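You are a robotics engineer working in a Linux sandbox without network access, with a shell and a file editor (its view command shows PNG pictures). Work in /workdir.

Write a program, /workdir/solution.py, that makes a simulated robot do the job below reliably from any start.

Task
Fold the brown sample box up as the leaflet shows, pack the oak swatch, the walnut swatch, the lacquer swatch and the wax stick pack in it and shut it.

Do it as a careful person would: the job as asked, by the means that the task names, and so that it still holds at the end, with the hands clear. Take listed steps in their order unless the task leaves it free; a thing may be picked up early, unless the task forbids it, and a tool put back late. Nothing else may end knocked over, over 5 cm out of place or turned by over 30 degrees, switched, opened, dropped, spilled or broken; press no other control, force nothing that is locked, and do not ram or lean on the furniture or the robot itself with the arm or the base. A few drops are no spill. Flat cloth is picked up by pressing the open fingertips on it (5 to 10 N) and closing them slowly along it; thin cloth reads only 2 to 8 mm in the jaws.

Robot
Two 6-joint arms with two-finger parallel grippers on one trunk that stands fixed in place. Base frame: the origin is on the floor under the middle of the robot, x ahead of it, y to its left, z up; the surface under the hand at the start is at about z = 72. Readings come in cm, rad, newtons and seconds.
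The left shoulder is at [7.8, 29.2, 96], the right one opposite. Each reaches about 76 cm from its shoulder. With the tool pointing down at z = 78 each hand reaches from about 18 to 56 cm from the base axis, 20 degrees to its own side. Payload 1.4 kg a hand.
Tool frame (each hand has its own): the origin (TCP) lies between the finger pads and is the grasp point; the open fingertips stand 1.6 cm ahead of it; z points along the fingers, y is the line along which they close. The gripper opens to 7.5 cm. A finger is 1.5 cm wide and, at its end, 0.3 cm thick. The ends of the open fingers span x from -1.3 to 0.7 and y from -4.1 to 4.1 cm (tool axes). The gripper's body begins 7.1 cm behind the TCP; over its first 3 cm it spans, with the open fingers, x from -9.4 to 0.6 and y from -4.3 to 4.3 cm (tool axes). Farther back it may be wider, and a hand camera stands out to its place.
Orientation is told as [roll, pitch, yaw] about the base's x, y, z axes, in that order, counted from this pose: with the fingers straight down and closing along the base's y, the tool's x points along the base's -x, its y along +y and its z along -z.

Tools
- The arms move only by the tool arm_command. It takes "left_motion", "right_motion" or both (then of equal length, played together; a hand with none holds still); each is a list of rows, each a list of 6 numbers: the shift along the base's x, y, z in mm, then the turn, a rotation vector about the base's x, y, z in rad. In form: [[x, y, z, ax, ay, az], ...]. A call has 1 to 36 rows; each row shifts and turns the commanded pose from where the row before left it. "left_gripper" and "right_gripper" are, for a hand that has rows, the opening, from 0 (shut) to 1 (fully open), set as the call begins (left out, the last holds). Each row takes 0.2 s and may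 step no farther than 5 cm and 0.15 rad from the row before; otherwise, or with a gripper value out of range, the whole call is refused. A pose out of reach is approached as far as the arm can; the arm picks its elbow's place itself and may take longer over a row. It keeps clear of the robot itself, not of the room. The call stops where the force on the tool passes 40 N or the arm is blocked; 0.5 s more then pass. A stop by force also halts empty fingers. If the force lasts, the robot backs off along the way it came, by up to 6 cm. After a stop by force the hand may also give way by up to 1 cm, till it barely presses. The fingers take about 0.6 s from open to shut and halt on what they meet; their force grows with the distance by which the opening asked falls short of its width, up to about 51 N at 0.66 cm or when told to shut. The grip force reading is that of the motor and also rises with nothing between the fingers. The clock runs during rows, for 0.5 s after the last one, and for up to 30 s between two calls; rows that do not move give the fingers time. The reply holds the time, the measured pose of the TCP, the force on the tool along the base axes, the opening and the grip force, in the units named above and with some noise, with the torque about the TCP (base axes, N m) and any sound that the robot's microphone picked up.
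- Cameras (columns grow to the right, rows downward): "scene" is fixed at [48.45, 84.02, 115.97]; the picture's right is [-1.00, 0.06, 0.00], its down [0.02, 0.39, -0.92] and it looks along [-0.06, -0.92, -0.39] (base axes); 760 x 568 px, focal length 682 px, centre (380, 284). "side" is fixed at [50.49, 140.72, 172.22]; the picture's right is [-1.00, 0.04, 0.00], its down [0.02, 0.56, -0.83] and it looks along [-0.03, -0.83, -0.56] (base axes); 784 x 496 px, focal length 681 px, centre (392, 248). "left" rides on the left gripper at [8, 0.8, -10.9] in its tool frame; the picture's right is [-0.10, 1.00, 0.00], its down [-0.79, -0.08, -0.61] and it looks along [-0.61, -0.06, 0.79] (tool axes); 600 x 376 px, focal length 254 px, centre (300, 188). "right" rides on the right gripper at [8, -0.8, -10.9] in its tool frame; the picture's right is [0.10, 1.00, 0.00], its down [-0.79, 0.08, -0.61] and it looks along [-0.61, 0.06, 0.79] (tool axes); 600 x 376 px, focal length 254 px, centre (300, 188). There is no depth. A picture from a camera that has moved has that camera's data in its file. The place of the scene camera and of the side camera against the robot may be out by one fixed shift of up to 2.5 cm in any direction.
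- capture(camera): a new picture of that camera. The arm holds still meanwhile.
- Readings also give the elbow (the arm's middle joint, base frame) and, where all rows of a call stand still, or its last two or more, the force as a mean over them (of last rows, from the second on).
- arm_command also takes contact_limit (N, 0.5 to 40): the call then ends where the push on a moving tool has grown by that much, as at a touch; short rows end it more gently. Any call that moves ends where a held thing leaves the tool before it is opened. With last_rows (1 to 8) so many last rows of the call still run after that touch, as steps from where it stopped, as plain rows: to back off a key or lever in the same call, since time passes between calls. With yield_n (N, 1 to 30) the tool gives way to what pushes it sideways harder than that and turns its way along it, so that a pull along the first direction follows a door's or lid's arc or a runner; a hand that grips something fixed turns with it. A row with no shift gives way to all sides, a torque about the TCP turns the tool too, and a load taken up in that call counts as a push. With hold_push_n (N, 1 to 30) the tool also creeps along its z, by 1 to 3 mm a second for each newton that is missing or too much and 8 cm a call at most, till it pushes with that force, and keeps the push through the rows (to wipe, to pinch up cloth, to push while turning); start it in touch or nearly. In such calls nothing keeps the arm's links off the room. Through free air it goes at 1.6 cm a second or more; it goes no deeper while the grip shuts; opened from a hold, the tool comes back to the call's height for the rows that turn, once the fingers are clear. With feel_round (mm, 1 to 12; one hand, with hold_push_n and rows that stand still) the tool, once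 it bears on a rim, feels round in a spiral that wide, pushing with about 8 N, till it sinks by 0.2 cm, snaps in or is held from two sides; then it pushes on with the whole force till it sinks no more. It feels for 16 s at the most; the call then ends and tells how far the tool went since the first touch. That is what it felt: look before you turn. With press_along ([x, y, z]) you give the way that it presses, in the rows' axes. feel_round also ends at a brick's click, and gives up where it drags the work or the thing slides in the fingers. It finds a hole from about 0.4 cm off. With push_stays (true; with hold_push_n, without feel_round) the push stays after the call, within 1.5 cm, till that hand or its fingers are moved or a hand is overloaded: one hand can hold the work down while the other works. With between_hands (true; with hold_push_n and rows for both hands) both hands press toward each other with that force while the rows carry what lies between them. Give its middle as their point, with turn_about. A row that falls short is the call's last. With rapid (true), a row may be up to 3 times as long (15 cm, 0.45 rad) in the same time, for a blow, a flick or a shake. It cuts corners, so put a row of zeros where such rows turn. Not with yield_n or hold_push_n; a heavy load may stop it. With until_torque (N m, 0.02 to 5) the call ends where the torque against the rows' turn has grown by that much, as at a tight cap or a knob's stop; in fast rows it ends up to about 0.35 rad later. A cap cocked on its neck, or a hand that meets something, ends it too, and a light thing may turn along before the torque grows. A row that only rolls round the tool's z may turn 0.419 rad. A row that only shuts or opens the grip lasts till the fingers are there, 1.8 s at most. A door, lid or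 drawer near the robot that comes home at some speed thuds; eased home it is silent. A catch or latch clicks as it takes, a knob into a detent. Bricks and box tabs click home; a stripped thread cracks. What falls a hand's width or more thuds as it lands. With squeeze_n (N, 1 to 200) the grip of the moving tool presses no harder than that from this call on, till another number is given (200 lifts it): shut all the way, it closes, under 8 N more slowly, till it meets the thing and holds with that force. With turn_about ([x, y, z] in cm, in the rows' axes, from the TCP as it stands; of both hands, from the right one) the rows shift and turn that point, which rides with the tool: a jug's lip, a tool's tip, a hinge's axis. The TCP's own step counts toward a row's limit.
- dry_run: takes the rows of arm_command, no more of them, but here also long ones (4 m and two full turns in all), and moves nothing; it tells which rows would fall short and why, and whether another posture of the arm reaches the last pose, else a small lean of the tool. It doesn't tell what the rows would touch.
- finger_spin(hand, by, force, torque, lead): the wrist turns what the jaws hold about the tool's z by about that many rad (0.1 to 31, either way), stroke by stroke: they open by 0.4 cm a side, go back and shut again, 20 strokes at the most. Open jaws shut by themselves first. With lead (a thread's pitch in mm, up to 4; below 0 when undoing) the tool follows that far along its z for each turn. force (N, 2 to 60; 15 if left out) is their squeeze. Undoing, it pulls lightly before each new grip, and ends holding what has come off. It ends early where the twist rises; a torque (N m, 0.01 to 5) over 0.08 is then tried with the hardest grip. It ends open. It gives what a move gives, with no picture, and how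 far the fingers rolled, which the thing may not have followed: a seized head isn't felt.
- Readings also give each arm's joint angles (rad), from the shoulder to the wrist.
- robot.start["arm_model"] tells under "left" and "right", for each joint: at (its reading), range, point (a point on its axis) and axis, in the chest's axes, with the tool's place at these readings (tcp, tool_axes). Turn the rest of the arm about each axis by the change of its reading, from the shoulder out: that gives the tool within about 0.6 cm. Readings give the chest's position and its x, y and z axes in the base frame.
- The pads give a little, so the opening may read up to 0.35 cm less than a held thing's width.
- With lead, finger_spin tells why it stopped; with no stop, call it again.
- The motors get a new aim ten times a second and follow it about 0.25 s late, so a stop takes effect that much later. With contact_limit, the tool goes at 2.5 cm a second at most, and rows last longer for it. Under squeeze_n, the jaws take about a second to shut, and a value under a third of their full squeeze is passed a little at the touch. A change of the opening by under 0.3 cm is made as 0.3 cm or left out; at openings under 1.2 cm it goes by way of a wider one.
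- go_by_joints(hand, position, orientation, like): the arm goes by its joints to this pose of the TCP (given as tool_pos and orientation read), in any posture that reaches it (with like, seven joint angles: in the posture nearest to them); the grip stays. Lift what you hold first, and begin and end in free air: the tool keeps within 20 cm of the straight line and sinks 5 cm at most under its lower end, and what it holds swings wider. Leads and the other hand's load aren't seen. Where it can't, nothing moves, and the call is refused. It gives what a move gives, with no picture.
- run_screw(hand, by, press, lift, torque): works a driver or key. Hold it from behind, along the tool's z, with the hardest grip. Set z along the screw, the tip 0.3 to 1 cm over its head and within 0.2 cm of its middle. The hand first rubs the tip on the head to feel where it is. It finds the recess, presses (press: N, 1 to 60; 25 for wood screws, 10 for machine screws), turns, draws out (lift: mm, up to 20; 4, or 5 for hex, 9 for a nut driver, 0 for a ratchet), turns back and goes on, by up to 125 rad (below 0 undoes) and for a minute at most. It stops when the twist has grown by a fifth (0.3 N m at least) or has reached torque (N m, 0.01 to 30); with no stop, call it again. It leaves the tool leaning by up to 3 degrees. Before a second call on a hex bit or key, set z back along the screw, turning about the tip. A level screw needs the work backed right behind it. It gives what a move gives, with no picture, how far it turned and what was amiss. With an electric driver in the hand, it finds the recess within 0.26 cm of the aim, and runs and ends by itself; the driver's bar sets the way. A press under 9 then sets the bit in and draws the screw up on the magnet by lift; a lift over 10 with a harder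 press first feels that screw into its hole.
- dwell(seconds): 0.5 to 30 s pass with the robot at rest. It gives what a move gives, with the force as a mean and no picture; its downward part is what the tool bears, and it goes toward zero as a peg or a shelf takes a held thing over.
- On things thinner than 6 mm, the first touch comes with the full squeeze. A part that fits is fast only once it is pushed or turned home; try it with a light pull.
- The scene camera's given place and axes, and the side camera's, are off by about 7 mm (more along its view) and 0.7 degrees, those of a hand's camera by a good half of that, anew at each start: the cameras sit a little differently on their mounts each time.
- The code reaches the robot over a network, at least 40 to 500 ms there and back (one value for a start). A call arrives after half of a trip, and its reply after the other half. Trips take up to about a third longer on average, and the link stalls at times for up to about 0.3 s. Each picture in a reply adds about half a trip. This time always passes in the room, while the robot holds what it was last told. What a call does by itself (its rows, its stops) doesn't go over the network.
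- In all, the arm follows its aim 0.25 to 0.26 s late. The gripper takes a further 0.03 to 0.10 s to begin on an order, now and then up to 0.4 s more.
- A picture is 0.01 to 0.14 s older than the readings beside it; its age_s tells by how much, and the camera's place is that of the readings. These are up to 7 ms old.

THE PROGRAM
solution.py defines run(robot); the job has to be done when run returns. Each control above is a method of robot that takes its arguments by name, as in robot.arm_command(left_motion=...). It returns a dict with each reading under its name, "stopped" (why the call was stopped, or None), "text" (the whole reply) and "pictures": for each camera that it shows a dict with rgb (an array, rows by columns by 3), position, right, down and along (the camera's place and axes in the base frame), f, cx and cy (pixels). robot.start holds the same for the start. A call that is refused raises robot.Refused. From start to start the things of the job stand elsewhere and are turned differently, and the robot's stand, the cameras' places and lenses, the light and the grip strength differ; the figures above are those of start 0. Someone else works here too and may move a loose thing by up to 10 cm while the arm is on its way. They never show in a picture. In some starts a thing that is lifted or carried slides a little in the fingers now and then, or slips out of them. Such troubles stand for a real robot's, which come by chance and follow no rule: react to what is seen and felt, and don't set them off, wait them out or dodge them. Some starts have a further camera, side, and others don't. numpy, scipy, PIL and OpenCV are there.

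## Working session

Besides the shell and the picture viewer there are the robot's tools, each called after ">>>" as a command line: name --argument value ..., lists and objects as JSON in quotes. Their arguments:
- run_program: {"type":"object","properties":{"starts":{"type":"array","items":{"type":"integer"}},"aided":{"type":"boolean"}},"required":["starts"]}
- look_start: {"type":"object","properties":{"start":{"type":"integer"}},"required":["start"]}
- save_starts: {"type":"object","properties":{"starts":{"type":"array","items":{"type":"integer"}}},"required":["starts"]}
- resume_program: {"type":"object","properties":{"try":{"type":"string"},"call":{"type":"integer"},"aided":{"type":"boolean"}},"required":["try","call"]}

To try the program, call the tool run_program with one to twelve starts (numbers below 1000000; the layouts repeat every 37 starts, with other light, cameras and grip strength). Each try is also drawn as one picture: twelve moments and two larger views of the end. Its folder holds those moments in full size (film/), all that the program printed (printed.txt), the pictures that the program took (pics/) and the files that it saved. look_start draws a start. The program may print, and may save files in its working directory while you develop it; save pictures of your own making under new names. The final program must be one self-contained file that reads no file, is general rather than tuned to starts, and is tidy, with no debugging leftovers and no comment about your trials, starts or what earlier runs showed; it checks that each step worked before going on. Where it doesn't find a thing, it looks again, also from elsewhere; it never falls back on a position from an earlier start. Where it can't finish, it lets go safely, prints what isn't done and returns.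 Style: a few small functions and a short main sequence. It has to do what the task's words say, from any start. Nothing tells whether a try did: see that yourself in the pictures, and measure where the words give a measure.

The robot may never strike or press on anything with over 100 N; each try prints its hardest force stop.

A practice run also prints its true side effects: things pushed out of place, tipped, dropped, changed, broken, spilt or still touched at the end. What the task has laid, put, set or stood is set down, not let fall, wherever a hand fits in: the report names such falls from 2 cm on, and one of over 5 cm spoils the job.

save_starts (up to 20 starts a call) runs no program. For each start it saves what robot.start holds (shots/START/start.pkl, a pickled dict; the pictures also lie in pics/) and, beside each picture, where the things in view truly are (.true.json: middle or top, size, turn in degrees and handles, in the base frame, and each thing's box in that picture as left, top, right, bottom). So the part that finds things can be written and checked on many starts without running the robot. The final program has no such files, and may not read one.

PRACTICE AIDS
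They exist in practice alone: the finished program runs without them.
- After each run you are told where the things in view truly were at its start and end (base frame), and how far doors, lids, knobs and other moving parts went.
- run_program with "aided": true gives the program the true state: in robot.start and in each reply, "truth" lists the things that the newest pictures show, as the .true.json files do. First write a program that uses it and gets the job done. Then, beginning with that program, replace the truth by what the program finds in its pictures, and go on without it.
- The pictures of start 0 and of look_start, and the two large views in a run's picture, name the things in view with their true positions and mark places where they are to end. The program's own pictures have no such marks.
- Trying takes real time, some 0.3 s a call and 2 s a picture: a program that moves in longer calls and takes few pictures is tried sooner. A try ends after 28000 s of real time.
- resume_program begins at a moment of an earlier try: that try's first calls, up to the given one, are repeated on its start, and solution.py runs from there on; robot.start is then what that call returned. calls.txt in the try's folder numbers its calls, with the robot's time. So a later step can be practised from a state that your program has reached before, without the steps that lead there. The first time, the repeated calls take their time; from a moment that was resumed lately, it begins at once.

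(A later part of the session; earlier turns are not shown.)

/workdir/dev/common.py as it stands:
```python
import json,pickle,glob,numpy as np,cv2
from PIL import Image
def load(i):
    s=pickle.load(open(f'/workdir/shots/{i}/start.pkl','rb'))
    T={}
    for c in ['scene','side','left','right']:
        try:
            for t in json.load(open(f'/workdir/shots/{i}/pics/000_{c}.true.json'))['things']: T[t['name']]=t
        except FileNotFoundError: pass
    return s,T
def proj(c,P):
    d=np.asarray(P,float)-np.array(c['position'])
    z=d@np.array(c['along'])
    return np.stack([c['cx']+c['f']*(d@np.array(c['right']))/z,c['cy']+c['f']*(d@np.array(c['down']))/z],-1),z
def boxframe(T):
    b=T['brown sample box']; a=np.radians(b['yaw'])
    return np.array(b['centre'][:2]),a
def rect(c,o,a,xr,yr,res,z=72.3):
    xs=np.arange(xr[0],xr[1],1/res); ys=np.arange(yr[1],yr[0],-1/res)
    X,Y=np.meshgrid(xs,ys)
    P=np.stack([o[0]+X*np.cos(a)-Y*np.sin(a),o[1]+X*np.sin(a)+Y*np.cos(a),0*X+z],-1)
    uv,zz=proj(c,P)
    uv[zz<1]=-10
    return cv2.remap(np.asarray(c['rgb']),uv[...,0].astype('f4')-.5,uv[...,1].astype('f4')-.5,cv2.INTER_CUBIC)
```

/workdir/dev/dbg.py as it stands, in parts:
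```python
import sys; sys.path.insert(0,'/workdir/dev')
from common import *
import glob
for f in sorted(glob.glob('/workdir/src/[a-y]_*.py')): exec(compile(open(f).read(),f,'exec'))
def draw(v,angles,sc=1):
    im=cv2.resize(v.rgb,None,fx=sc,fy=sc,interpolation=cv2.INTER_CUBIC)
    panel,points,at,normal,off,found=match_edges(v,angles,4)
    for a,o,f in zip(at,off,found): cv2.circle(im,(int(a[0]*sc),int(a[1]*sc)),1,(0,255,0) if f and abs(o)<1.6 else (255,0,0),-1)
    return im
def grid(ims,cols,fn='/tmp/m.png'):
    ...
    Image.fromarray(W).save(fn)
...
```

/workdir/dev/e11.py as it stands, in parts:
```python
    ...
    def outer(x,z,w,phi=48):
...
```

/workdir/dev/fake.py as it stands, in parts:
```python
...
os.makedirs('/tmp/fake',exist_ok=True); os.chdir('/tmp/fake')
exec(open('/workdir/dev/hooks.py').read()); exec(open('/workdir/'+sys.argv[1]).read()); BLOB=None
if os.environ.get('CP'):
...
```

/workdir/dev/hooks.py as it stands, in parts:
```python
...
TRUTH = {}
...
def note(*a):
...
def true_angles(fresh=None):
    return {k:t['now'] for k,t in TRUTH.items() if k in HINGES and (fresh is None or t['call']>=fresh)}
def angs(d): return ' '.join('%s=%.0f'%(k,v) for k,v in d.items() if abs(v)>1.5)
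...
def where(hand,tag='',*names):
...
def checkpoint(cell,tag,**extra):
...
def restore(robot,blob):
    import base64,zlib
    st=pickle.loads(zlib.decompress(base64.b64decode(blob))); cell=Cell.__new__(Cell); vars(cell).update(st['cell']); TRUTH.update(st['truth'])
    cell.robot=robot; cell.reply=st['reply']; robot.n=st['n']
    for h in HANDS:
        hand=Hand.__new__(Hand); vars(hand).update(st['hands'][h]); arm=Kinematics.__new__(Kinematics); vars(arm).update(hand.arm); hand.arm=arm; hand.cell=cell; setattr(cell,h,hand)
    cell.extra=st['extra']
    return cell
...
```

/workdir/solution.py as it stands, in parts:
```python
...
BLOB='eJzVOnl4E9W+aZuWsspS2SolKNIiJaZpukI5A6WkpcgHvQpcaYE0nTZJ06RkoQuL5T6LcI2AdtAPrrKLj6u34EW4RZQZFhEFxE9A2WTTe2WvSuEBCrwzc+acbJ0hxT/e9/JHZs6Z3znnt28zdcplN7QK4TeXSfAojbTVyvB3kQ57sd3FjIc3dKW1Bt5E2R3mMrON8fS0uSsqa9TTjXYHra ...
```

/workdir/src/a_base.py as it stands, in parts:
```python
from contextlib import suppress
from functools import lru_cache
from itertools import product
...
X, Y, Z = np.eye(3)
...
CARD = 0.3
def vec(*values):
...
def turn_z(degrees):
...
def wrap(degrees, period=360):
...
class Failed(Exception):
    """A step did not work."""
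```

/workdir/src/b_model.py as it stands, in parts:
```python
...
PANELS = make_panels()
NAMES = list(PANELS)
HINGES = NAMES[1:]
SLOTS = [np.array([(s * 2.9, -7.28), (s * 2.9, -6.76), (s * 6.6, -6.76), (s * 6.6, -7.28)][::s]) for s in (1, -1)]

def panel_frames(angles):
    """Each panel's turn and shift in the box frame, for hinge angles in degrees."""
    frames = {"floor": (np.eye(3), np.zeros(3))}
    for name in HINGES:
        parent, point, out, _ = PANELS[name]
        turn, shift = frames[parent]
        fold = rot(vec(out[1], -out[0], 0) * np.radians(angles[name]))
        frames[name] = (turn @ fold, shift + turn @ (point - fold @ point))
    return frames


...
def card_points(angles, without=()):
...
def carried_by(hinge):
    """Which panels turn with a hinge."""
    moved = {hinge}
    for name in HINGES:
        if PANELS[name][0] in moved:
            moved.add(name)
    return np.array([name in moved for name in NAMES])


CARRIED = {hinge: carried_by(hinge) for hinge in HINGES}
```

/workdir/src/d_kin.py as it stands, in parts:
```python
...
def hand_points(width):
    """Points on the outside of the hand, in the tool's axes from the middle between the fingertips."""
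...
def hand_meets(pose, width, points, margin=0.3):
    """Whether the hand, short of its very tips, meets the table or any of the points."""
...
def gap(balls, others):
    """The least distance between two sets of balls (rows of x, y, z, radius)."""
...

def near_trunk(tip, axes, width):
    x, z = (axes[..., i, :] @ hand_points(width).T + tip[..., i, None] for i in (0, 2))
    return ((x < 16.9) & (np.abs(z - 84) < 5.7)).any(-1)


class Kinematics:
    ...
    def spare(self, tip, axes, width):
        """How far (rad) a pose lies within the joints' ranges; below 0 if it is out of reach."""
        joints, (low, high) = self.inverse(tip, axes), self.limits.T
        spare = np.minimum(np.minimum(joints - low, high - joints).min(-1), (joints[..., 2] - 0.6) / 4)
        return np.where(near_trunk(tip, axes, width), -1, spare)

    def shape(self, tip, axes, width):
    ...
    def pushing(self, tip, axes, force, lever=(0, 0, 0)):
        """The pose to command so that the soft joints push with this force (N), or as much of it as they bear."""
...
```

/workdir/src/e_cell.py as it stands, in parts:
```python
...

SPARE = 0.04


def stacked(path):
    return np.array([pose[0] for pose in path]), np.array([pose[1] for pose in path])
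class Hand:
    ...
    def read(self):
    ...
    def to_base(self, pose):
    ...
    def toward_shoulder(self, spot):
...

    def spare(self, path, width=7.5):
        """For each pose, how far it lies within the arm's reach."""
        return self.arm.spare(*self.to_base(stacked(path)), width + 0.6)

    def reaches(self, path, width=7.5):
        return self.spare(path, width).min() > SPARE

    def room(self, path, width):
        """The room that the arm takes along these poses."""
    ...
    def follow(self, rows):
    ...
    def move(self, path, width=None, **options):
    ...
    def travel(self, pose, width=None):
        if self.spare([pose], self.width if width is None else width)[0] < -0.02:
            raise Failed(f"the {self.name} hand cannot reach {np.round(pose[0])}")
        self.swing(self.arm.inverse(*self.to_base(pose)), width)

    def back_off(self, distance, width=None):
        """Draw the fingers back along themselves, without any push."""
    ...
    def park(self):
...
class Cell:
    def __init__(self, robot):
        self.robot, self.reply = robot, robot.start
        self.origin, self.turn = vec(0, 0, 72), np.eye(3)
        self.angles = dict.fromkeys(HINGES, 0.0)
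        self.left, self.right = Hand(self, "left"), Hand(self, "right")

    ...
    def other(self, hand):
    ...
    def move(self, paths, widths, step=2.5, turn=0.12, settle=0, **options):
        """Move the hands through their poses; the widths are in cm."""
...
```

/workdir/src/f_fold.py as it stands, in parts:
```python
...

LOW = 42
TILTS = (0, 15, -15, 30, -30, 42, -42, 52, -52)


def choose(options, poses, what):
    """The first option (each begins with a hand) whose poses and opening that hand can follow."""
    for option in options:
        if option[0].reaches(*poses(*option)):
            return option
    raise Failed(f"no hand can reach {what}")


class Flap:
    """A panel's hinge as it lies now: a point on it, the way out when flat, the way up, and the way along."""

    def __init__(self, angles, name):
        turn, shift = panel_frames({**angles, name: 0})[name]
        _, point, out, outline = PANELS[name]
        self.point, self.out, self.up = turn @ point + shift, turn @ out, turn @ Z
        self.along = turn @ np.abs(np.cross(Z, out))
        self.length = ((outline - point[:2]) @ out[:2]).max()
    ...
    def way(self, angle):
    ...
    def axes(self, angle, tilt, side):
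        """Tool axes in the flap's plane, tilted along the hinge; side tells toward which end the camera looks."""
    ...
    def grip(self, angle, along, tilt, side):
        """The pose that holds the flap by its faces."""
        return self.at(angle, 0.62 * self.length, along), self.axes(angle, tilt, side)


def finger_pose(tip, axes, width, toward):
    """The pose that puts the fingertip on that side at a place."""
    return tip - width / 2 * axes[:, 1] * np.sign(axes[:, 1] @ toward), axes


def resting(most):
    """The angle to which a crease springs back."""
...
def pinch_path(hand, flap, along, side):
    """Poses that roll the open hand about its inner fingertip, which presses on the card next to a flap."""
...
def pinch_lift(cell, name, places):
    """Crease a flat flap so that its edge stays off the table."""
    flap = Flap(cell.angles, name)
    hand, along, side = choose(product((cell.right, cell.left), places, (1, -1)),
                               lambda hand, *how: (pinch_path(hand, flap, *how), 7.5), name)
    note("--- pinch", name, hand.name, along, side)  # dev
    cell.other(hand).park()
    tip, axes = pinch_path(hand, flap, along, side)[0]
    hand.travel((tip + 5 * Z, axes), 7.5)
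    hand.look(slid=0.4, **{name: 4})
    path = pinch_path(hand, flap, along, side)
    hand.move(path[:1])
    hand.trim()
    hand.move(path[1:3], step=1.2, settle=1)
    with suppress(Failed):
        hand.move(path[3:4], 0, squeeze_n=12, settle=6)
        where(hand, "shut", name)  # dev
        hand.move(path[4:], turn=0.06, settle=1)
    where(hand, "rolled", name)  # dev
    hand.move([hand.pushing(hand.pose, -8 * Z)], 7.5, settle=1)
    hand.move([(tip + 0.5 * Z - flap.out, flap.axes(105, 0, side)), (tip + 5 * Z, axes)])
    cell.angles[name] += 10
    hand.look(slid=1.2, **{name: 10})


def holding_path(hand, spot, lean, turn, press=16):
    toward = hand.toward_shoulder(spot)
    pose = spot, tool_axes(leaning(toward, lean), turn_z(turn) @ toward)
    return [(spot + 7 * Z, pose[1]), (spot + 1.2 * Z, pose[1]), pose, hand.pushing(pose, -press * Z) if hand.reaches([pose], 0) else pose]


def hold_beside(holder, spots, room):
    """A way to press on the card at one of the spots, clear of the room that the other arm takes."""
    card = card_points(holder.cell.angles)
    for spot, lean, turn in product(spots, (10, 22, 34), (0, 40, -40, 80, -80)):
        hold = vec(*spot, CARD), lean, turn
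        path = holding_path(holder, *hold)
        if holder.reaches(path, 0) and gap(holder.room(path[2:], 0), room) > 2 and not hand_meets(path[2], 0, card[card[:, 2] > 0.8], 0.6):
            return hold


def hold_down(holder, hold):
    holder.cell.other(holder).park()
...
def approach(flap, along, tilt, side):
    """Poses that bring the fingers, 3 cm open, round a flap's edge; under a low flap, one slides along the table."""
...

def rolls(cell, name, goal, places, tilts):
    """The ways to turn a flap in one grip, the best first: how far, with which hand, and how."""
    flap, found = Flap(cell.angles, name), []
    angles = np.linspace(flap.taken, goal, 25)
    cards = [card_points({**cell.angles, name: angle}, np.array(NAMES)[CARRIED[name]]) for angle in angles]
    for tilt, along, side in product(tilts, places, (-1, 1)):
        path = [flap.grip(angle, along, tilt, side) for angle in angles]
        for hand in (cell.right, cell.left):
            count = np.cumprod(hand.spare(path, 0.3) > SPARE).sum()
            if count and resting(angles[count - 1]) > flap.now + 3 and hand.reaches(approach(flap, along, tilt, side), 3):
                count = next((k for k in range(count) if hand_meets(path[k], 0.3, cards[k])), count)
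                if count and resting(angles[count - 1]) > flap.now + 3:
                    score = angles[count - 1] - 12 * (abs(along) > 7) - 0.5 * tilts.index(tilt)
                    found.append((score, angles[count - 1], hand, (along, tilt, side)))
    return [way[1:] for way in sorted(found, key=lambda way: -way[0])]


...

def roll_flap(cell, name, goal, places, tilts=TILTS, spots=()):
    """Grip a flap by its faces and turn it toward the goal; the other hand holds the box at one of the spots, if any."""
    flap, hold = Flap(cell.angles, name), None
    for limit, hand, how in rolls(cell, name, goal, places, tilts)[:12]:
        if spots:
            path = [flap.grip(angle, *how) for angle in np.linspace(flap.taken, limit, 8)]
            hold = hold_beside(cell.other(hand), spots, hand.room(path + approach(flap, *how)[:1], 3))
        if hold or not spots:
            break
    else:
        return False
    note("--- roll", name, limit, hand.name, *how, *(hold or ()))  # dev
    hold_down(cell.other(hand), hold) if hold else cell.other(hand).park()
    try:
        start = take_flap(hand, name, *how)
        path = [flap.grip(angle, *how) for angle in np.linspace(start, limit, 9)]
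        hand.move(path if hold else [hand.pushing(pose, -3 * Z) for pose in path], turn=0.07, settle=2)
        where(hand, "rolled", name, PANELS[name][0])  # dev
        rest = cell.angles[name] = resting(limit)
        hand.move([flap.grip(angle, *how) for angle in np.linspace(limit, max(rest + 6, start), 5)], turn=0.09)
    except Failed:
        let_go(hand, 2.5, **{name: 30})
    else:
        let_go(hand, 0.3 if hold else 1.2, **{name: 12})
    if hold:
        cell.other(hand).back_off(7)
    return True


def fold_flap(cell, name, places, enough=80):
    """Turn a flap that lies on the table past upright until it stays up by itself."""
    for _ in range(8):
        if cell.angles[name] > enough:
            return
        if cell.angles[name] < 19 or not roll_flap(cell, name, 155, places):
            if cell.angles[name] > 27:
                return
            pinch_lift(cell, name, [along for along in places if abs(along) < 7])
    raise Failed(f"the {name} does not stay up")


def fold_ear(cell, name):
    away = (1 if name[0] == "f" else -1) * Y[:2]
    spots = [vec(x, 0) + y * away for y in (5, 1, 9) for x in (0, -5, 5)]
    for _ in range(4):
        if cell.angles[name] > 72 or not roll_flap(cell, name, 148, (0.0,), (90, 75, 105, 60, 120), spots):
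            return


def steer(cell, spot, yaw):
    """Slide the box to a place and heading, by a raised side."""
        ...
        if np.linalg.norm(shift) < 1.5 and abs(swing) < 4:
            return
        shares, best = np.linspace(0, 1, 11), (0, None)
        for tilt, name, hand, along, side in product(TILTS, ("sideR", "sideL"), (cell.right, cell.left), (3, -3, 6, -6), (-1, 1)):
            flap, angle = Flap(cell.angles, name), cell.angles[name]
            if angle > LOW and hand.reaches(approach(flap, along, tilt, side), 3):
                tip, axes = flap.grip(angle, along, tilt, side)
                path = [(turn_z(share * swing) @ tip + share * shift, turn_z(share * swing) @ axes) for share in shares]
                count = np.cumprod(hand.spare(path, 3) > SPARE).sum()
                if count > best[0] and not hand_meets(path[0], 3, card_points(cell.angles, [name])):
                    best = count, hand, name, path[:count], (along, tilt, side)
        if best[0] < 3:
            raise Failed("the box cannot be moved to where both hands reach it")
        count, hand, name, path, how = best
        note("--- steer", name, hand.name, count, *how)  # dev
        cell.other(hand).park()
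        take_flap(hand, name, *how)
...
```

```bash
cd /workdir
cat > dev/map2.py <<'EOF'
import sys,os
os.environ['OMP_NUM_THREADS']='1';os.environ['OPENBLAS_NUM_THREADS']='1'
exec(open('/workdir/dev/dbg.py').read())
from multiprocessing import Pool
S,T=load(17); note=where=looked=lambda *a:None
class Rb: start=S
cell=Cell(Rb); SPARE=0.08
def ear(name):
    cell.angles=dict.fromkeys(HINGES,0.0); cell.angles.update(sideR=82,sideL=82); out=[]
    away=(1 if name[0]=="f" else -1)*Y[:2]; spots=[vec(x,0)+y*away for y in (5,1,9) for x in (0,-5,5)]
    for _ in range(3):
        flap=Flap(cell.angles,name); hold=None
        for limit,hand,how in rolls(cell,name,148,(0.0,),(90,75,105,60,120,45,135))[:6]:
            path=[flap.grip(a,*how) for a in np.linspace(flap.taken,limit,8)]
            hold=hold_beside(cell.other(hand),spots,hand.room(path+approach(flap,*how)[:1],3))
            if hold: break
        if not hold: break
        out.append('%s%.0f'%(hand.name[0],limit)); cell.angles[name]=resting(limit)
        if limit>140: break
    return ' '.join(out).ljust(14)
def f(p):
    cell.origin=vec(p[0],p[1],72); cell.turn=turn_z(p[2])
    return str(p).ljust(16)+'|'.join(ear(n) for n in ('fearR','fearL','bearR','bearL'))
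if __name__=='__main__':
    with Pool() as P:
        for r in P.imap(f,list(product((35,38,41),(-6,-12,-18),(-160,-180,-195)))): print(r,flush=True)
EOF
time python3 dev/map2.py
```

```text
(35, -6, -160)  l31           |l142          |r148          |r148          
(35, -6, -180)  l80 l148      |l136 l139     |r111          |r148          
(35, -6, -195)  l92 l148      |r37           |r31 r78 r120  |r148          
(35, -12, -160)               |r142          |r148          |r148          
(35, -12, -180) l86 l148      |l117 r141     |r62 r67       |r148          
(35, -12, -195) l68 l148      |r68 r138 r142 |r31 r67       |r148          
(35, -18, -160)               |l99           |r148          |r148          
(35, -18, -180) l86 l117      |l105 r140     |r148          |r148          
(35, -18, -195) l74 l148      |r56 r143      |r31 r49       |r148          
(38, -6, -160)  l99 l148      |l142          |r148          |              
(38, -6, -180)  l80 l148      |l130          |r92 r148      |r148          
(38, -6, -195)  l148          |              |r86 r148      |r148          
(38, -12, -160) l105          |l111          |r148          |r142          
(38, -12, -180) l80 l148      |l111          |r148          |r148          
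(38, -12, -195) l86 l148      |r31           |r74 r148      |r148          
(38, -18, -160) l111          |l92           |r148          |r148          
(38, -18, -180) l86 l148      |r142          |r148          |r148          
(38, -18, -195) l68 l148      |r56 r143      |r148          |r148          
(41, -6, -160)  l99 l119 l148 |l123          |r148          |              
(41, -6, -180)  l74 l148      |l123          |r148          |r148          
(41, -6, -195)  l148          |              |r92 r148      |r148          
(41, -12, -160) l105 l124 l148|l105          |r148          |              
(41, -12, -180) l80 l148      |l111          |r148          |r148          
(41, -12, -195) l74 l148      |              |r105 r148     |r148          
(41, -18, -160) l86           |l86           |r148          |              
(41, -18, -180) l80 l148      |              |r148          |r148          
(41, -18, -195) l62 l148      |              |r148          |r148          
real	0m26.503s
user	0m51.418s
sys	0m0.094s
```

```bash
cd /workdir; python3 - <<'EOF'
s=open('/workdir/src/b_model.py').read()
s=s.replace('HINGES = NAMES[1:]\n','HINGES = [name for name in NAMES[1:] if name != "top"]\n')
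s=s.replace('''for hinge angles in degrees."""
    frames = {"floor": (np.eye(3), np.zeros(3))}
    for name in HINGES:''','''for hinge angles in degrees.

    The inner wall's angle is shared between the two creases of the wall's top.
    """
    frames = {"floor": (np.eye(3), np.zeros(3))}
    angles = {**angles, "top": angles["inner"] / 2, "inner": angles["inner"] / 2}
    for name in NAMES[1:]:''')
s=s.replace('''    moved = {hinge}
    for name in HINGES:''','''    moved = {hinge}
    for name in NAMES:''')
open('/workdir/src/b_model.py','w').write(s)
s=open('/workdir/dev/hooks.py').read()
s=s.replace('''    return {k:t['now'] for k,t in TRUTH.items() if k in HINGES and (fresh is None or t['call']>=fresh)}''','''    a={k:t['now'] for k,t in TRUTH.items() if k in NAMES and (fresh is None or t['call']>=fresh)}
    if 'inner' in a: a['inner']+=a.get('top',a['inner'])
    elif 'top' in a: a['inner']=2*a['top']
    return a''')
open('/workdir/dev/hooks.py','w').write(s)
s=open('/workdir/src/f_fold.py').read()
s=s.replace('''def holding_path(hand, spot, lean, turn, press=16):
    toward = hand.toward_shoulder(spot)
''','''def holding_path(hand, spot, lean, swing, turn, press=16):
    toward = turn_z(swing) @ hand.toward_shoulder(spot)
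''')
s=s.replace('''    card = card_points(holder.cell.angles)
    for spot, lean, turn in product(spots, (10, 22, 34), (0, 40, -40, 80, -80)):
        hold = vec(*spot, CARD), lean, turn
        path = holding_path(holder, *hold)
        if holder.reaches(path, 0) and gap(holder.room(path[2:], 0), room) > 2 and not hand_meets(path[2], 0, card[card[:, 2] > 0.8], 0.6):
            return hold
''','''    card = card_points(holder.cell.angles)
    for (lean, swing), spot, turn in product(((12, 0), (26, 0), (30, 35), (30, -35), (38, 0)), spots, (0, 45, -45, 85, -85)):
        hold = vec(*spot, CARD), lean, swing, turn
        pose = holding_path(holder, *hold, 0)[2]
        if gap(holder.room([pose], 0), room) > 2 and not hand_meets(pose, 0, card[card[:, 2] > 0.8], 0.6):
            path = holding_path(holder, *hold)
            if holder.reaches(path, 0) and gap(holder.room(path[3:], 0), room) > 2:
                return hold
''')
s=s.replace("hand.pushing(pose, -press * Z) if hand.reaches([pose], 0) else pose]","hand.pushing(pose, -press * Z) if press and hand.reaches([pose], 0) else pose]")
s=s.replace('''    away = (1 if name[0] == "f" else -1) * Y[:2]
    spots = [vec(x, 0) + y * away for y in (5, 1, 9) for x in (0, -5, 5)]
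''','''    spots = ear_spots(name)
''')
s=s.replace('''def fold_ear(''','''def ear_spots(name):
    ear = PANELS[name][1][:2]
    return sorted((spot for spot in product((-5, 0, 5), (-10, -5, 0, 5, 10)) if np.linalg.norm(spot - ear) > 12.5),
                  key=lambda spot: abs(spot[1]) > 7)


def fold_ear(''')
s=s.replace("(90, 75, 105, 60, 120), spots","UPRIGHT, spots").replace("TILTS = (","UPRIGHT = (90, 75, 105, 60, 120, 48, 132)\nTILTS = (",1)
open('/workdir/src/f_fold.py','w').write(s)
s=open('/workdir/dev/map2.py').read()
s=s.replace('''    away=(1 if name[0]=="f" else -1)*Y[:2]; spots=[vec(x,0)+y*away for y in (5,1,9) for x in (0,-5,5)]''','    spots=ear_spots(name)')
s=s.replace("'|'.join(ear(n) for n in ('fearR','fearL','bearR','bearL'))","'|'.join(ear(n) for n in ('fearR','fearL'))+inner()")
s=s.replace("def f(p):",'''def inner():
    cell.angles=dict.fromkeys(HINGES,0.0); cell.angles.update(sideR=82,sideL=82,fearR=78,fearL=78,bearR=78,bearL=78); fl=Flap(cell.angles,'inner')
    s=''.join(h.name[0] for h in (cell.left,cell.right) if any(h.reaches(pinch_path(h,fl,a,sd)) for a in (4.7,-4.7) for sd in (1,-1))).ljust(3)
    cell.angles['inner']=22; r=rolls(cell,'inner',150,(4.7,-4.7,0),TILTS)
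    return s+('%.0f %s %s'%(r[0][0],r[0][1].name,r[0][2]) if r else '')
def f(p):''')
s=s.replace("product((35,38,41),(-6,-12,-18),(-160,-180,-195))","product((35,37,39),(-7,-12,-17),(-165,-175,-185))")
open('/workdir/dev/map2.py','w').write(s)
EOF
time python3 dev/map2.py
```

```text
(35, -7, -165)  l31 l96 l148  |l148             122 left (-4.7, 30, 1)
(35, -7, -175)  l80 l148      |l136 l139     r  126 left (0, 15, 1)
(35, -7, -185)  l74 l148      |l130 r148     lr 142 left (0, 30, 1)
(35, -12, -165) l31 l96 l114  |r142          r  122 right (-4.7, 30, 1)
(35, -12, -175) l86 l113      |l117 r141     r  122 left (-4.7, 30, 1)
(35, -12, -185) l80 l148      |l117 r141     r  130 left (0, 30, 1)
(35, -17, -165) l31 l101      |r142          r  122 right (-4.7, 30, 1)
(35, -17, -175) l86           |r142          r  122 right (-4.7, 30, 1)
(35, -17, -185) l80 l148      |l105 r140     r  146 right (0, 30, 1)
(37, -7, -165)  l99 l148      |l136 l139     r  122 left (0, 15, 1)
(37, -7, -175)  l86 l148      |l130          lr 134 left (0, 30, 1)
(37, -7, -185)  l74 l148      |l130          l  142 left (0, 30, 1)
(37, -12, -165) l99 l148      |l111          r  122 right (-4.7, 30, 1)
(37, -12, -175) l86 l148      |l111          r  122 left (0, 30, 1)
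(37, -12, -185) l80 l148      |l117          r  126 left (0, 30, 1)
(37, -17, -165) l105          |r142          r  150 right (0, 15, 1)
(37, -17, -175) l92 l114      |r142          r  146 right (0, 30, 1)
(37, -17, -185) l80 l120      |l105 r140     r  122 right (-4.7, 42, 1)
(39, -7, -165)  l92 l148      |l123          r  126 left (0, 30, 1)
(39, -7, -175)  l80 l148      |l123          lr 130 left (0, 30, 1)
(39, -7, -185)  r86 l148      |l123          l  138 left (0, 30, 1)
(39, -12, -165) l99 l148      |l105          r  146 right (0, 30, 1)
(39, -12, -175) r148          |l111          r  122 left (-4.7, 42, 1)
(39, -12, -185) r86 l148      |l111          r  126 left (0, 30, 1)
(39, -17, -165) l99           |r142          r  150 right (0, 15, 1)
(39, -17, -175) r148          |l99           r  146 right (0, 30, 1)
(39, -17, -185) r86 l148      |r31 l101      r  122 right (-4.7, 42, 1)
real	0m21.736s
user	0m41.287s
sys	0m0.103s
```

```bash
cd /workdir; cat > dev/x5.py <<'EOF'
def job(robot):
    cell=restore(robot,BLOB); L,R=cell.left,cell.right
    steer(cell,(36,-17),-167); fold_ear(cell,'fearL'); checkpoint(cell,'fearL')
    steer(cell,(39.5,-14),-177); fold_ear(cell,'fearR'); checkpoint(cell,'fearR')
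    steer(cell,(37,-17),-172)
    fold_flap(cell,'inner',(4.7,-4.7,0),enough=50); checkpoint(cell,'inner')
EOF
dev/go x5.py 17 runs/031_start17/cp_bearL.pkl
```

```text
--- steer sideR right 11 3 0 -1
--- roll fearL 141.56 right 0.0 90 -1 [5.0,-5.0,0.3] 26 0 -45
CHECKPOINT fearL call 204
--- steer sideR right 11 3 0 -1
--- roll fearR 148.0 right 0.0 105 1 [-5.0,-10.0,0.3] 30 -35 45
UNREACH right [30.8,-7.8,81.81]
CHECKPOINT fearR call 227
--- steer sideR right 11 3 0 -1
--- pinch inner right 4.7 1
--- pinch inner right 4.7 1
--- roll inner 146.53 right 0 15 1
CHECKPOINT inner call 261
END sideR=80 fearL=-6 sideL=79 bearR=78 bearL=77

1.7s
```

>>> resume_program --try "031_start17" --call 181 --aided true

```text
start 17: the program ran to its end; ended at 409 s after 46 calls; force stops 0; side effects: none; picture: runs/032_start17/film.png
truly, at the start (base frame, cm): brown sample box middle [38.3, -12.4, 72.1], turned -134.0 degrees; oak swatch middle [55.4, 20.8, 72.9], turned 96.0 degrees; brown sample box inside top [38.4, -12.6, 72.3], turned -134.0 degrees; walnut swatch middle [44.4, 15.7, 72.9], turned 167.0 degrees; lacquer swatch middle [75.2, 20.5, 72.9], turned 99.0 degrees; wax stick pack middle [66.4, 8.3, 72.9], turned 107.0 degrees; brown sample box front wall middle [31.1, -5.4, 72.1], turned to -0.0 degrees (shut 90.0, open 0.0); brown sample box wall top middle [29.2, -3.6, 72.1], turned to -0.0 degrees (shut 90.0, open 0.0); brown sample box right front ear middle [23.3, -13.2, 72.1], turned to -0.0 degrees (shut 90.0, open 0.0); brown sample box right side middle [30.6, -20.3, 72.1], turned to 0.0 degrees (shut 90.0, open 0.0); brown sample box inner wall middle [27.3, -1.7, 72.1], turned to 0.0 degrees (shut 90.0, open 0.0); brown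 sample box left front ear middle [38.6, 2.6, 72.1], turned to -0.0 degrees (shut 90.0, open 0.0); brown sample box left side middle [46.0, -4.5, 72.1], turned to 0.0 degrees (shut 90.0, open 0.0); brown sample box back wall middle [45.5, -19.4, 72.1], turned to -0.0 degrees (shut 90.0, open 0.0); brown sample box right back ear middle [37.8, -27.3, 72.1], turned to 0.0 degrees (shut 90.0, open 0.0); brown sample box left back ear middle [53.1, -11.5, 72.1], turned to 0.0 degrees (shut 90.0, open 0.0)
truly, at the end (base frame, cm): brown sample box middle [35.6, -17.3, 72.2], turned -171.0 degrees; oak swatch middle [55.4, 20.8, 72.9], turned 96.0 degrees; brown sample box inside top [35.6, -17.4, 72.3], turned -171.0 degrees; walnut swatch middle [44.4, 15.7, 72.9], turned 167.0 degrees; lacquer swatch middle [75.2, 20.5, 72.9], turned 99.0 degrees; wax stick pack middle [66.4, 8.3, 72.9], turned 107.0 degrees; brown sample box right side middle [26.6, -18.8, 74.5], turned to 78.5 degrees (shut 90.0, open 0.0); brown sample box left front ear middle [40.6, -8.2, 75.0], turned to 73.4 degrees (shut 90.0, open 0.0); brown sample box right front ear middle [25.0, -8.6, 74.5], turned to 0.5 degrees (shut 90.0, open 0.0); brown sample box front wall middle [34.0, -7.4, 72.2], turned to 0.3 degrees (shut 90.0, open 0.0); brown sample box left side middle [44.6, -15.8, 74.5], turned to 78.5 degrees (shut 90.0, open 0.0); brown sample box wall top middle [33.5, -4.7, 72.2], turned to 0.1 degrees (shut 90.0, open 0.0); brown sample box right back ear middle [30.4, -26.1, 75.0], turned to 77.7 degrees (shut 90.0, open 0.0); brown sample box inner wall middle [33.1, -2.1, 72.2], turned to 0.4 degrees (shut 90.0, open 0.0); brown sample box back wall middle [37.3, -27.1, 72.2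], turned to 0.0 degrees (shut 90.0, open 0.0); brown sample box left back ear middle [43.4, -24.0, 75.0], turned to 76.6 degrees (shut 90.0, open 0.0)
truly, parts that move: brown sample box front wall turns from 90 (shut) to 0 (open) degrees: -0 at the start, -0 to 0.4 on the way, 0.3 at the end; brown sample box wall top turns from 90 (shut) to 0 (open) degrees: -0 at the start, -0 to 0.1 on the way, 0.1 at the end; brown sample box right front ear turns from 90 (shut) to 0 (open) degrees: -0 at the start, -0 to 0.5 on the way, 0.5 at the end; brown sample box right side turns from 90 (shut) to 0 (open) degrees: 0 at the start, 0 to 80.6 on the way, 78.5 at the end; brown sample box inner wall turns from 90 (shut) to 0 (open) degrees: 0 at the start, 0 to 0.4 on the way, 0.4 at the end; brown sample box left front ear turns from 90 (shut) to 0 (open) degrees: -0 at the start, -6.6 to 140 on the way, 73.4 at the end; brown sample box left side turns from 90 (shut) to 0 (open) degrees: 0 at the start, 0 to 83.7 on the way, 78.5 at the end; brown sample box back wall turns from 90 (shut) to 0 (open) degrees: -0 at the start, -0 to 0.1 on the way, 0 at the end
```

```bash
cd /workdir; dev/log | grep -v -e around -e holding
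```

```text
--- steer sideR right 11 3 0 -1
look 184 r [105,122] off [0.2,0.4,0.1] [2.0,1.4,0.0] boxerr [0.1,0.8] -2.2 sideR 79/80
  gripped 188 r tip [9.1,3.0,2.9] w 0.21 g 53 F [0,0,0] sideR=79 boxerr [0.2,0.9] -3.2
  steered 189 r tip [9.0,2.8,3.0] w 0.21 g 53 F [-1,0,1] sideR=78 boxerr [-0.1,0.6] -2.5
look 192 r [101,126] off [0.2,0.4,-0.2] [1.8,1.6,-0.1] boxerr [-0.2,1.2] -3.7
--- roll fearL 102.94 left 0.0 48 -1 [0.0,10.0,0.3] 12 0 0
look 194 r [163,178] off [-0.0,0.9,-0.1] [2.7,1.1,0.2] boxerr [-0.0,0.7] -3.4
look 197 l [159,184] off [-1.1,-0.0,0.2] [-1.8,-3.3,1.9] boxerr [0.3,0.2] -3.2 fearL -6/-6
  gripped 202 l tip [-9.3,-11.0,2.5] w 0.21 g 53 F [1,-2,2] fearL=-6 boxerr [0.3,0.2] -3.2
  rolled 203 l tip [-5.4,-6.5,4.1] w 0.21 g 53 F [1,2,6] sideL=76 fearL=104 boxerr [0.3,0.2] -3.2
look 207 l [119,128] off [-1.2,-0.2,0.2] [-1.7,-2.5,1.9] boxerr [0.3,0.4] -3.2 fearL 52/53
--- roll fearL 140.09 right 0.0 90 -1 [5.0,0.0,0.3] 26 0 -45
look 211 l [123,150] off [-0.8,-0.4,-0.2] [-2.3,-1.8,2.2] boxerr [0.1,0.6] -3.0
look 214 r [137,176] off [-0.2,0.8,-0.1] [0.6,0.9,-0.1] boxerr [0.5,0.6] -3.6 fearL 53/53
  gripped 221 r tip [-6.4,-9.6,3.3] w 0.21 g 53 F [0,-1,1] fearL=54 boxerr [0.5,0.6] -4.6
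  rolled 222 r tip [-7.0,-4.6,3.3] w 0.23 g 53 F [-2,0,1] sideL=79 fearL=140 boxerr [0.5,0.7] -4.6
look 226 r [115,137] off [-0.5,0.7,-0.0] [1.6,-0.8,0.0] boxerr [0.8,0.7] -4.5 fearL 73/73
TXT 227 left hand out of reach, approached as far as the arm can: row 7 (row 7: the arm would meet the other arm; short by 0.6 cm and 0.0 rad)
  File "solution.py", line 893, in fold_ear
    if cell.angles[name] > 72 or not roll_flap(cell, name, 148, (0.0,), UPRIGHT, spots):
  File "solution.py", line 868, in roll_flap
    cell.other(hand).back_off(7)
  File "solution.py", line 597, in back_off
    self.move([(tip, axes), (tip - distance * axes[:, 2], axes)], width)
  File "solution.py", line 564, in move
    self.cell.move({self: path}, {} if width is None else {self: width}, **options)
  File "solution.py", line 667, in move
    raise Failed(self.reply["stopped"] or "a pose was out of reach")
<run_path>.Failed: a pose was out of reach

END bearL=77 sideL=78 sideR=78 bearR=78 fearL=73
```

```bash
cd /workdir; python3 - <<'EOF'
s=open('/workdir/src/d_kin.py').read()
s=s.replace('''def near_trunk(tip, axes, width):
    x, z = (axes[..., i, :] @ hand_points(width).T + tip[..., i, None] for i in (0, 2))
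    return ((x < 16.9) & (np.abs(z - 84) < 5.7)).any(-1)
''','''def trunk_gap(tip, axes, width):
    """How far the hand stays from the place, round the trunk's crossbar, that the arms refuse to enter."""
    x, z = (axes[..., i, :] @ hand_points(width).T + tip[..., i, None] for i in (0, 2))
    return np.maximum(x - 16.3, np.abs(z - 84) - 5.1).min(-1)
''')
s=s.replace('''        spare = np.minimum(np.minimum(joints - low, high - joints).min(-1), (joints[..., 2] - 0.6) / 4)
        return np.where(near_trunk(tip, axes, width), -1, spare)
''','''        return np.min([np.minimum(joints - low, high - joints).min(-1), (joints[..., 2] - 0.55) / 4,
                       trunk_gap(tip, axes, width) / 15], 0)
''')
open('/workdir/src/d_kin.py','w').write(s)
s=open('/workdir/src/e_cell.py').read()
s=s.replace("SPARE = 0.04\n\n\n","")
s=s.replace('''    def spare(self, path, width=7.5):
        """For each pose, how far it lies within the arm's reach."""
        return self.arm.spare(*self.to_base(stacked(path)), width + 0.6)

    def reaches(self, path, width=7.5):
        return self.spare(path, width).min() > SPARE
''','''    def follows(self, path, width=7.5):
        """How many of these poses, from the first on, the arm can take with a little to spare."""
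        return int(np.cumprod(self.arm.spare(*self.to_base(stacked(path)), width + 0.6) > self.cell.margin).sum())

    def reaches(self, path, width=7.5):
        return self.follows(path, width) == len(path)
''')
s=s.replace("if self.spare([pose], self.width if width is None else width)[0] < -0.02:","if self.arm.spare(*self.to_base(pose), self.width if width is None else width) < -0.02:")
s=s.replace("        self.angles = dict.fromkeys(HINGES, 0.0)\n","        self.angles, self.margin = dict.fromkeys(HINGES, 0.0), 0.04\n")
s=s.replace('''        self.move([(tip, axes), (tip - distance * axes[:, 2], axes)], width)
''','''        with suppress(Failed):
            self.move([(tip, axes), (tip - distance * axes[:, 2], axes)], width)
''')
open('/workdir/src/e_cell.py','w').write(s)
s=open('/workdir/src/f_fold.py').read()
s=s.replace("count = np.cumprod(hand.spare(path, 0.3) > SPARE).sum()","count = hand.follows(path, 0.3)").replace("count = np.cumprod(hand.spare(path, 3) > SPARE).sum()","count = hand.follows(path, 3)")
s=s.replace('''def choose(options, poses, what):
    """The first option (each begins with a hand) whose poses and opening that hand can follow."""
    for option in options:
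        if option[0].reaches(*poses(*option)):
            return option
    raise Failed(f"no hand can reach {what}")
''','''def arrange(cell, plan, what, good=lambda found: True):
    """Plan a step. If the hands cannot do it where the box lies, first slide the box to where they can."""
    for _ in range(4):
        found = plan()
        if found:
            return found
        here, usable = (cell.origin, cell.turn, cell.margin), []
        for spot, yaw in sorted(WORK_PLACES, key=lambda place: np.linalg.norm(place[0] - cell.origin[:2]) + abs(wrap(place[1] - cell.yaw)) / 4):
            cell.origin, cell.turn, cell.margin = vec(*spot, here[0][2]), turn_z(yaw), 0.1
            found = plan()
            cell.origin, cell.turn, cell.margin = here
            if found:
                usable.insert(0 if good(found) else len(usable), (spot, yaw))
                if good(found):
                    break
        if not usable:
            break
        note("--- arrange", what, *usable[0])  # dev
        steer(cell, *usable[0])
    raise Failed(f"the hands cannot reach the {what}")
''')
s=s.replace("LOW = 42\n","LOW = 42\nWORK_PLACES = [((x, y), yaw) for x, y, yaw in product((34, 37, 40), (-9, -13, -17, -21), (-150, -160, -170, -180, -190))\n               if x < 34 + (-142 - yaw) / 3]\n")
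s=s.replace('''    flap = Flap(cell.angles, name)
    hand, along, side = choose(product((cell.right, cell.left), places, (1, -1)),
                               lambda hand, *how: (pinch_path(hand, flap, *how), 7.5), name)
''','''    flap, ways = Flap(cell.angles, name), list(product((cell.right, cell.left), places, (1, -1)))
    hand, along, side = arrange(cell, lambda: next((way for way in ways if way[0].reaches(pinch_path(way[0], flap, *way[1:]))), None), name)
''')
a=s.index('def roll_flap'); b=s.index('    note("--- roll"')
s=s[:a]+'''def plan_roll(cell, name, goal, places, tilts, spots):
    flap = Flap(cell.angles, name)
    for limit, hand, how in rolls(cell, name, goal, places, tilts)[:6]:
        if not spots:
            return limit, hand, how, None
        path = [flap.grip(angle, *how) for angle in np.linspace(flap.taken, limit, 8)]
        hold = hold_beside(cell.other(hand), spots, hand.room(path + approach(flap, *how)[:1], 3))
        if hold:
            return limit, hand, how, hold


def roll_flap(cell, name, goal, places, tilts=TILTS, spots=()):
    """Grip a flap by its faces and turn it toward the goal; the other hand holds the box at one of the spots, if any."""
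    flap = Flap(cell.angles, name)
    limit, hand, how, hold = arrange(cell, lambda: plan_roll(cell, name, goal, places, tilts, spots), name,
                                     lambda plan: plan[0] > goal - 8)
'''+s[b:]
s=s.replace('''    if hold:
        cell.other(hand).back_off(7)
    return True
''','''    if hold:
        hand.park()
        cell.other(hand).back_off(7)
''')
s=s.replace('''        if cell.angles[name] < 19 or not roll_flap(cell, name, 155, places):
            if cell.angles[name] > 27:
                return
            pinch_lift(cell, name, [along for along in places if abs(along) < 7])
''','''        if cell.angles[name] < 19:
            pinch_lift(cell, name, [along for along in places if abs(along) < 7])
        else:
            roll_flap(cell, name, 155, places)
''')
s=s.replace('''        if cell.angles[name] > 72 or not roll_flap(cell, name, 148, (0.0,), UPRIGHT, spots):
            return
''','''        if cell.angles[name] > 70:
            return
        roll_flap(cell, name, 150, (0.0,), UPRIGHT, spots)
''')
open('/workdir/src/f_fold.py','w').write(s)
s=open('/workdir/dev/hooks.py').read()
s=s.replace("cell=Cell.__new__(Cell); vars(cell)","cell=Cell.__new__(Cell); cell.margin=.04; vars(cell)")
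open('/workdir/dev/hooks.py','w').write(s)
EOF
cat > dev/x5.py <<'EOF'
def job(robot):
    cell=restore(robot,BLOB); L,R=cell.left,cell.right
    fold_ear(cell,'fearL'); checkpoint(cell,'fearL')
    fold_ear(cell,'fearR'); checkpoint(cell,'fearR')
    fold_flap(cell,'inner',(4.7,-4.7,0),enough=50); checkpoint(cell,'inner')
EOF
dev/go x5.py 17 runs/031_start17/cp_bearL.pkl
```

```text
--- roll fearL 97.83 left 0.0 60 -1 [0.0,10.0,0.3] 12 0 0
--- arrange fearL (37, -13) -160
--- steer sideR right 11 3 0 -1
--- roll fearL 107.71 left 0.0 60 -1 [0.0,10.0,0.3] 12 0 0
--- arrange fearL (34, -13) -150
--- steer sideR right 11 3 0 -1
--- roll fearL 142.04 right 0.0 90 -1 [5.0,0.0,0.3] 30 35 -45
CHECKPOINT fearL call 238
--- arrange fearR (40, -13) -180
--- steer sideR right 11 3 0 -1
--- roll fearR 150.0 right 0.0 105 1 [-5.0,-10.0,0.3] 30 -35 45
CHECKPOINT fearR call 262
--- pinch inner right 4.7 1
--- pinch inner right 4.7 1
--- roll inner 121.13 left 4.7 30 1
CHECKPOINT inner call 289
END sideR=80 fearL=-6 sideL=79 bearR=78 bearL=77

51.9s
```

```bash
cd /workdir; python3 - <<'EOF'
s=open('/workdir/src/f_fold.py').read()
a=s.index('def arrange'); b=s.index('class Flap')
s=s[:a]+'''def arrange(cell, plans, what):
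    """Plan a step, by the first of the ways to plan it that works out; if need be, slide the box to where it does."""
    for attempt, plan in product(range(3), plans):
        found, here = plan(), (cell.origin, cell.turn, cell.margin)
        if found:
            return found
        for spot, yaw in sorted(WORK_PLACES, key=lambda place: np.linalg.norm(place[0] - cell.origin[:2]) + abs(wrap(place[1] - cell.yaw)) / 4):
            cell.origin, cell.turn, cell.margin = vec(*spot, here[0][2]), turn_z(yaw), 0.1
            found = plan()
            cell.origin, cell.turn, cell.margin = here
            if found:
                note("--- arrange", what, spot, yaw)  # dev
                steer(cell, spot, yaw)
                found = plan()
                break
        if found:
            return found
    raise Failed(f"the hands cannot reach the {what}")


'''+s[b:]
s=s.replace("arrange(cell, lambda: next((way for way in ways if way[0].reaches(pinch_path(way[0], flap, *way[1:]))), None), name)","arrange(cell, [lambda: next((way for way in ways if way[0].reaches(pinch_path(way[0], flap, *way[1:]))), None)], name)")
s=s.replace('''arrange(cell, lambda: plan_roll(cell, name, goal, places, tilts, spots), name,
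                                     lambda plan: plan[0] > goal - 8)''','''arrange(cell, [partial(plan_roll, cell, name, least, goal, places, tilts, spots) for least in (goal - 10, 0)], name)''')
s=s.replace('''def plan_roll(cell, name, goal, places, tilts, spots):
    flap = Flap(cell.angles, name)
    for limit, hand, how in rolls(cell, name, goal, places, tilts)[:6]:''','''def plan_roll(cell, name, least, goal, places, tilts, spots):
    flap = Flap(cell.angles, name)
    for limit, hand, how in rolls(cell, name, least, goal, places, tilts)[:6]:''')
s=s.replace("def rolls(cell, name, goal, places, tilts):","def rolls(cell, name, least, goal, places, tilts):")
s=s.replace('''    cards = [card_points({**cell.angles, name: angle}, np.array(NAMES)[CARRIED[name]]) for angle in angles]
''','''    card = card_points(cell.angles, np.array(NAMES)[CARRIED[name]])
    needed = np.sum([angle < least or resting(angle) < flap.now + 3 for angle in angles])
''')
s=s.replace("if count and resting(angles[count - 1]) > flap.now + 3 and hand.reaches","if count > needed and hand.reaches")
s=s.replace("hand_meets(path[k], 0.3, cards[k])","hand_meets(path[k], 0.3, card)").replace("if count and resting(angles[count - 1]) > flap.now + 3:","if count > needed:")
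s=s.replace('''        path = [flap.grip(angle, along, tilt, side) for angle in angles]
        for hand''','''        path = flap.grips(angles, along, tilt, side)
        for hand''')
s=s.replace('''self.axes(angle, tilt, side)

''','''self.axes(angle, tilt, side)

    def grips(self, angles, *how):
        tip, axes = self.grip(0, *how)
        turns = Rotation.from_rotvec(np.outer(angles, np.cross(self.out, self.up)), degrees=True).as_matrix()
        return list(zip(turns @ (tip - self.point) + self.point, turns @ axes))

''',1)
s=s.replace("path = [flap.grip(angle, *how) for angle in np.linspace(flap.taken, limit, 8)]","path = flap.grips(np.linspace(flap.taken, limit, 8), *how)")
s=s.replace("path = [flap.grip(angle, *how) for angle in np.linspace(start, limit, 9)]","path = flap.grips(np.linspace(start, limit, 9), *how)")
s=s.replace("[flap.grip(angle, *how) for angle in np.linspace(limit, max(rest + 6, start), 5)]","flap.grips(np.linspace(limit, max(rest + 6, start), 5), *how)")
open('/workdir/src/f_fold.py','w').write(s)
s=open('/workdir/src/a_base.py').read()
s=s.replace("import lru_cache","import lru_cache, partial")
open('/workdir/src/a_base.py','w').write(s)
EOF
dev/go x5.py 17 runs/031_start17/cp_bearL.pkl
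```

```text
--- roll fearL 97.83 left 0.0 60 -1 [0.0,10.0,0.3] 12 0 0
--- arrange fearL (34, -13) -150
--- steer sideR right 11 3 0 -1
--- roll fearL 141.54 right 0.0 90 -1 [5.0,0.0,0.3] 30 35 -45
CHECKPOINT fearL call 217
--- arrange fearR (40, -13) -180
--- steer sideR right 11 3 0 -1
--- roll fearR 150.0 right 0.0 105 1 [-5.0,-10.0,0.3] 30 -35 45
CHECKPOINT fearR call 241
--- pinch inner right 4.7 1
--- pinch inner right 4.7 1
--- arrange inner (34, -21) -180
--- steer sideR right 11 3 0 -1
--- roll inner 146.53 right 0 15 1
CHECKPOINT inner call 275
END sideR=80 fearL=-6 sideL=79 bearR=78 bearL=77

15.1s
```

>>> resume_program --try "031_start17" --call 181 --aided true

```text
start 17: the program ran to its end; ended at 660 s after 200 calls; force stops 0; side effects: none; picture: runs/033_start17/film.png
truly, at the start (base frame, cm): brown sample box middle [38.3, -12.4, 72.1], turned -134.0 degrees; oak swatch middle [55.4, 20.8, 72.9], turned 96.0 degrees; brown sample box inside top [38.4, -12.6, 72.3], turned -134.0 degrees; walnut swatch middle [44.4, 15.7, 72.9], turned 167.0 degrees; lacquer swatch middle [75.2, 20.5, 72.9], turned 99.0 degrees; wax stick pack middle [66.4, 8.3, 72.9], turned 107.0 degrees; brown sample box front wall middle [31.1, -5.4, 72.1], turned to -0.0 degrees (shut 90.0, open 0.0); brown sample box wall top middle [29.2, -3.6, 72.1], turned to -0.0 degrees (shut 90.0, open 0.0); brown sample box right front ear middle [23.3, -13.2, 72.1], turned to -0.0 degrees (shut 90.0, open 0.0); brown sample box right side middle [30.6, -20.3, 72.1], turned to 0.0 degrees (shut 90.0, open 0.0); brown sample box inner wall middle [27.3, -1.7, 72.1], turned to 0.0 degrees (shut 90.0, open 0.0); brown sample box left front ear middle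 [38.6, 2.6, 72.1], turned to -0.0 degrees (shut 90.0, open 0.0); brown sample box left side middle [46.0, -4.5, 72.1], turned to 0.0 degrees (shut 90.0, open 0.0); brown sample box back wall middle [45.5, -19.4, 72.1], turned to -0.0 degrees (shut 90.0, open 0.0); brown sample box right back ear middle [37.8, -27.3, 72.1], turned to 0.0 degrees (shut 90.0, open 0.0); brown sample box left back ear middle [53.1, -11.5, 72.1], turned to 0.0 degrees (shut 90.0, open 0.0)
truly, at the end (base frame, cm): brown sample box middle [41.5, -21.9, 72.2], turned -167.0 degrees; oak swatch middle [55.4, 20.8, 72.9], turned 96.0 degrees; brown sample box inside top [41.5, -22.1, 72.3], turned -167.0 degrees; walnut swatch middle [44.4, 15.7, 72.9], turned 167.0 degrees; lacquer swatch middle [75.2, 20.5, 72.9], turned 99.0 degrees; wax stick pack middle [66.4, 8.3, 72.9], turned 107.0 degrees; brown sample box inner wall middle [38.1, -7.0, 73.0], turned to 1.3 degrees (shut 90.0, open 0.0); brown sample box right front ear middle [33.7, -15.5, 74.9], turned to 77.7 degrees (shut 90.0, open 0.0); brown sample box wall top middle [38.7, -9.5, 72.2], turned to 14.9 degrees (shut 90.0, open 0.0); brown sample box front wall middle [39.3, -12.1, 72.2], turned to -0.0 degrees (shut 90.0, open 0.0); brown sample box left front ear middle [45.9, -12.5, 75.0], turned to 72.5 degrees (shut 90.0, open 0.0); brown sample box right side middle [32.7, -23.9, 74.5], turned to 80.5 degrees (shut 90.0, open 0.0); brown sample box left side middle [50.4, -19.9, 74.5], turned to 79.1 degrees (shut 90.0, open 0.0); brown sample box right back ear middle [36.9, -31.1, 74.9], turned to 76.0 degrees (shut 90.0, open 0.0); brown sample box left back ear middle [49.7, -28.3, 74.9], turned to 75.0 degrees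 (shut 90.0, open 0.0); brown sample box back wall middle [43.7, -31.7, 72.2], turned to 0.0 degrees (shut 90.0, open 0.0)
truly, parts that move: brown sample box front wall turns from 90 (shut) to 0 (open) degrees: -0 at the start, -0.1 to 0.4 on the way, -0 at the end; brown sample box wall top turns from 90 (shut) to 0 (open) degrees: -0 at the start, -0 to 34.7 on the way, 14.9 at the end; brown sample box right front ear turns from 90 (shut) to 0 (open) degrees: -0 at the start, -0 to 147.2 on the way, 77.7 at the end; brown sample box right side turns from 90 (shut) to 0 (open) degrees: 0 at the start, 0 to 82.9 on the way, 80.5 at the end; brown sample box inner wall turns from 90 (shut) to 0 (open) degrees: 0 at the start, -0.7 to 15.8 on the way, 1.3 at the end; brown sample box left front ear turns from 90 (shut) to 0 (open) degrees: -0 at the start, -6.5 to 141.4 on the way, 72.5 at the end; brown sample box left side turns from 90 (shut) to 0 (open) degrees: 0 at the start, 0 to 79.3 on the way, 79.1 at the end; brown sample box back wall turns from 90 (shut) to 0 (open) degrees: -0 at the start, -0.1 to 0.2 on the way, 0 at the end
```

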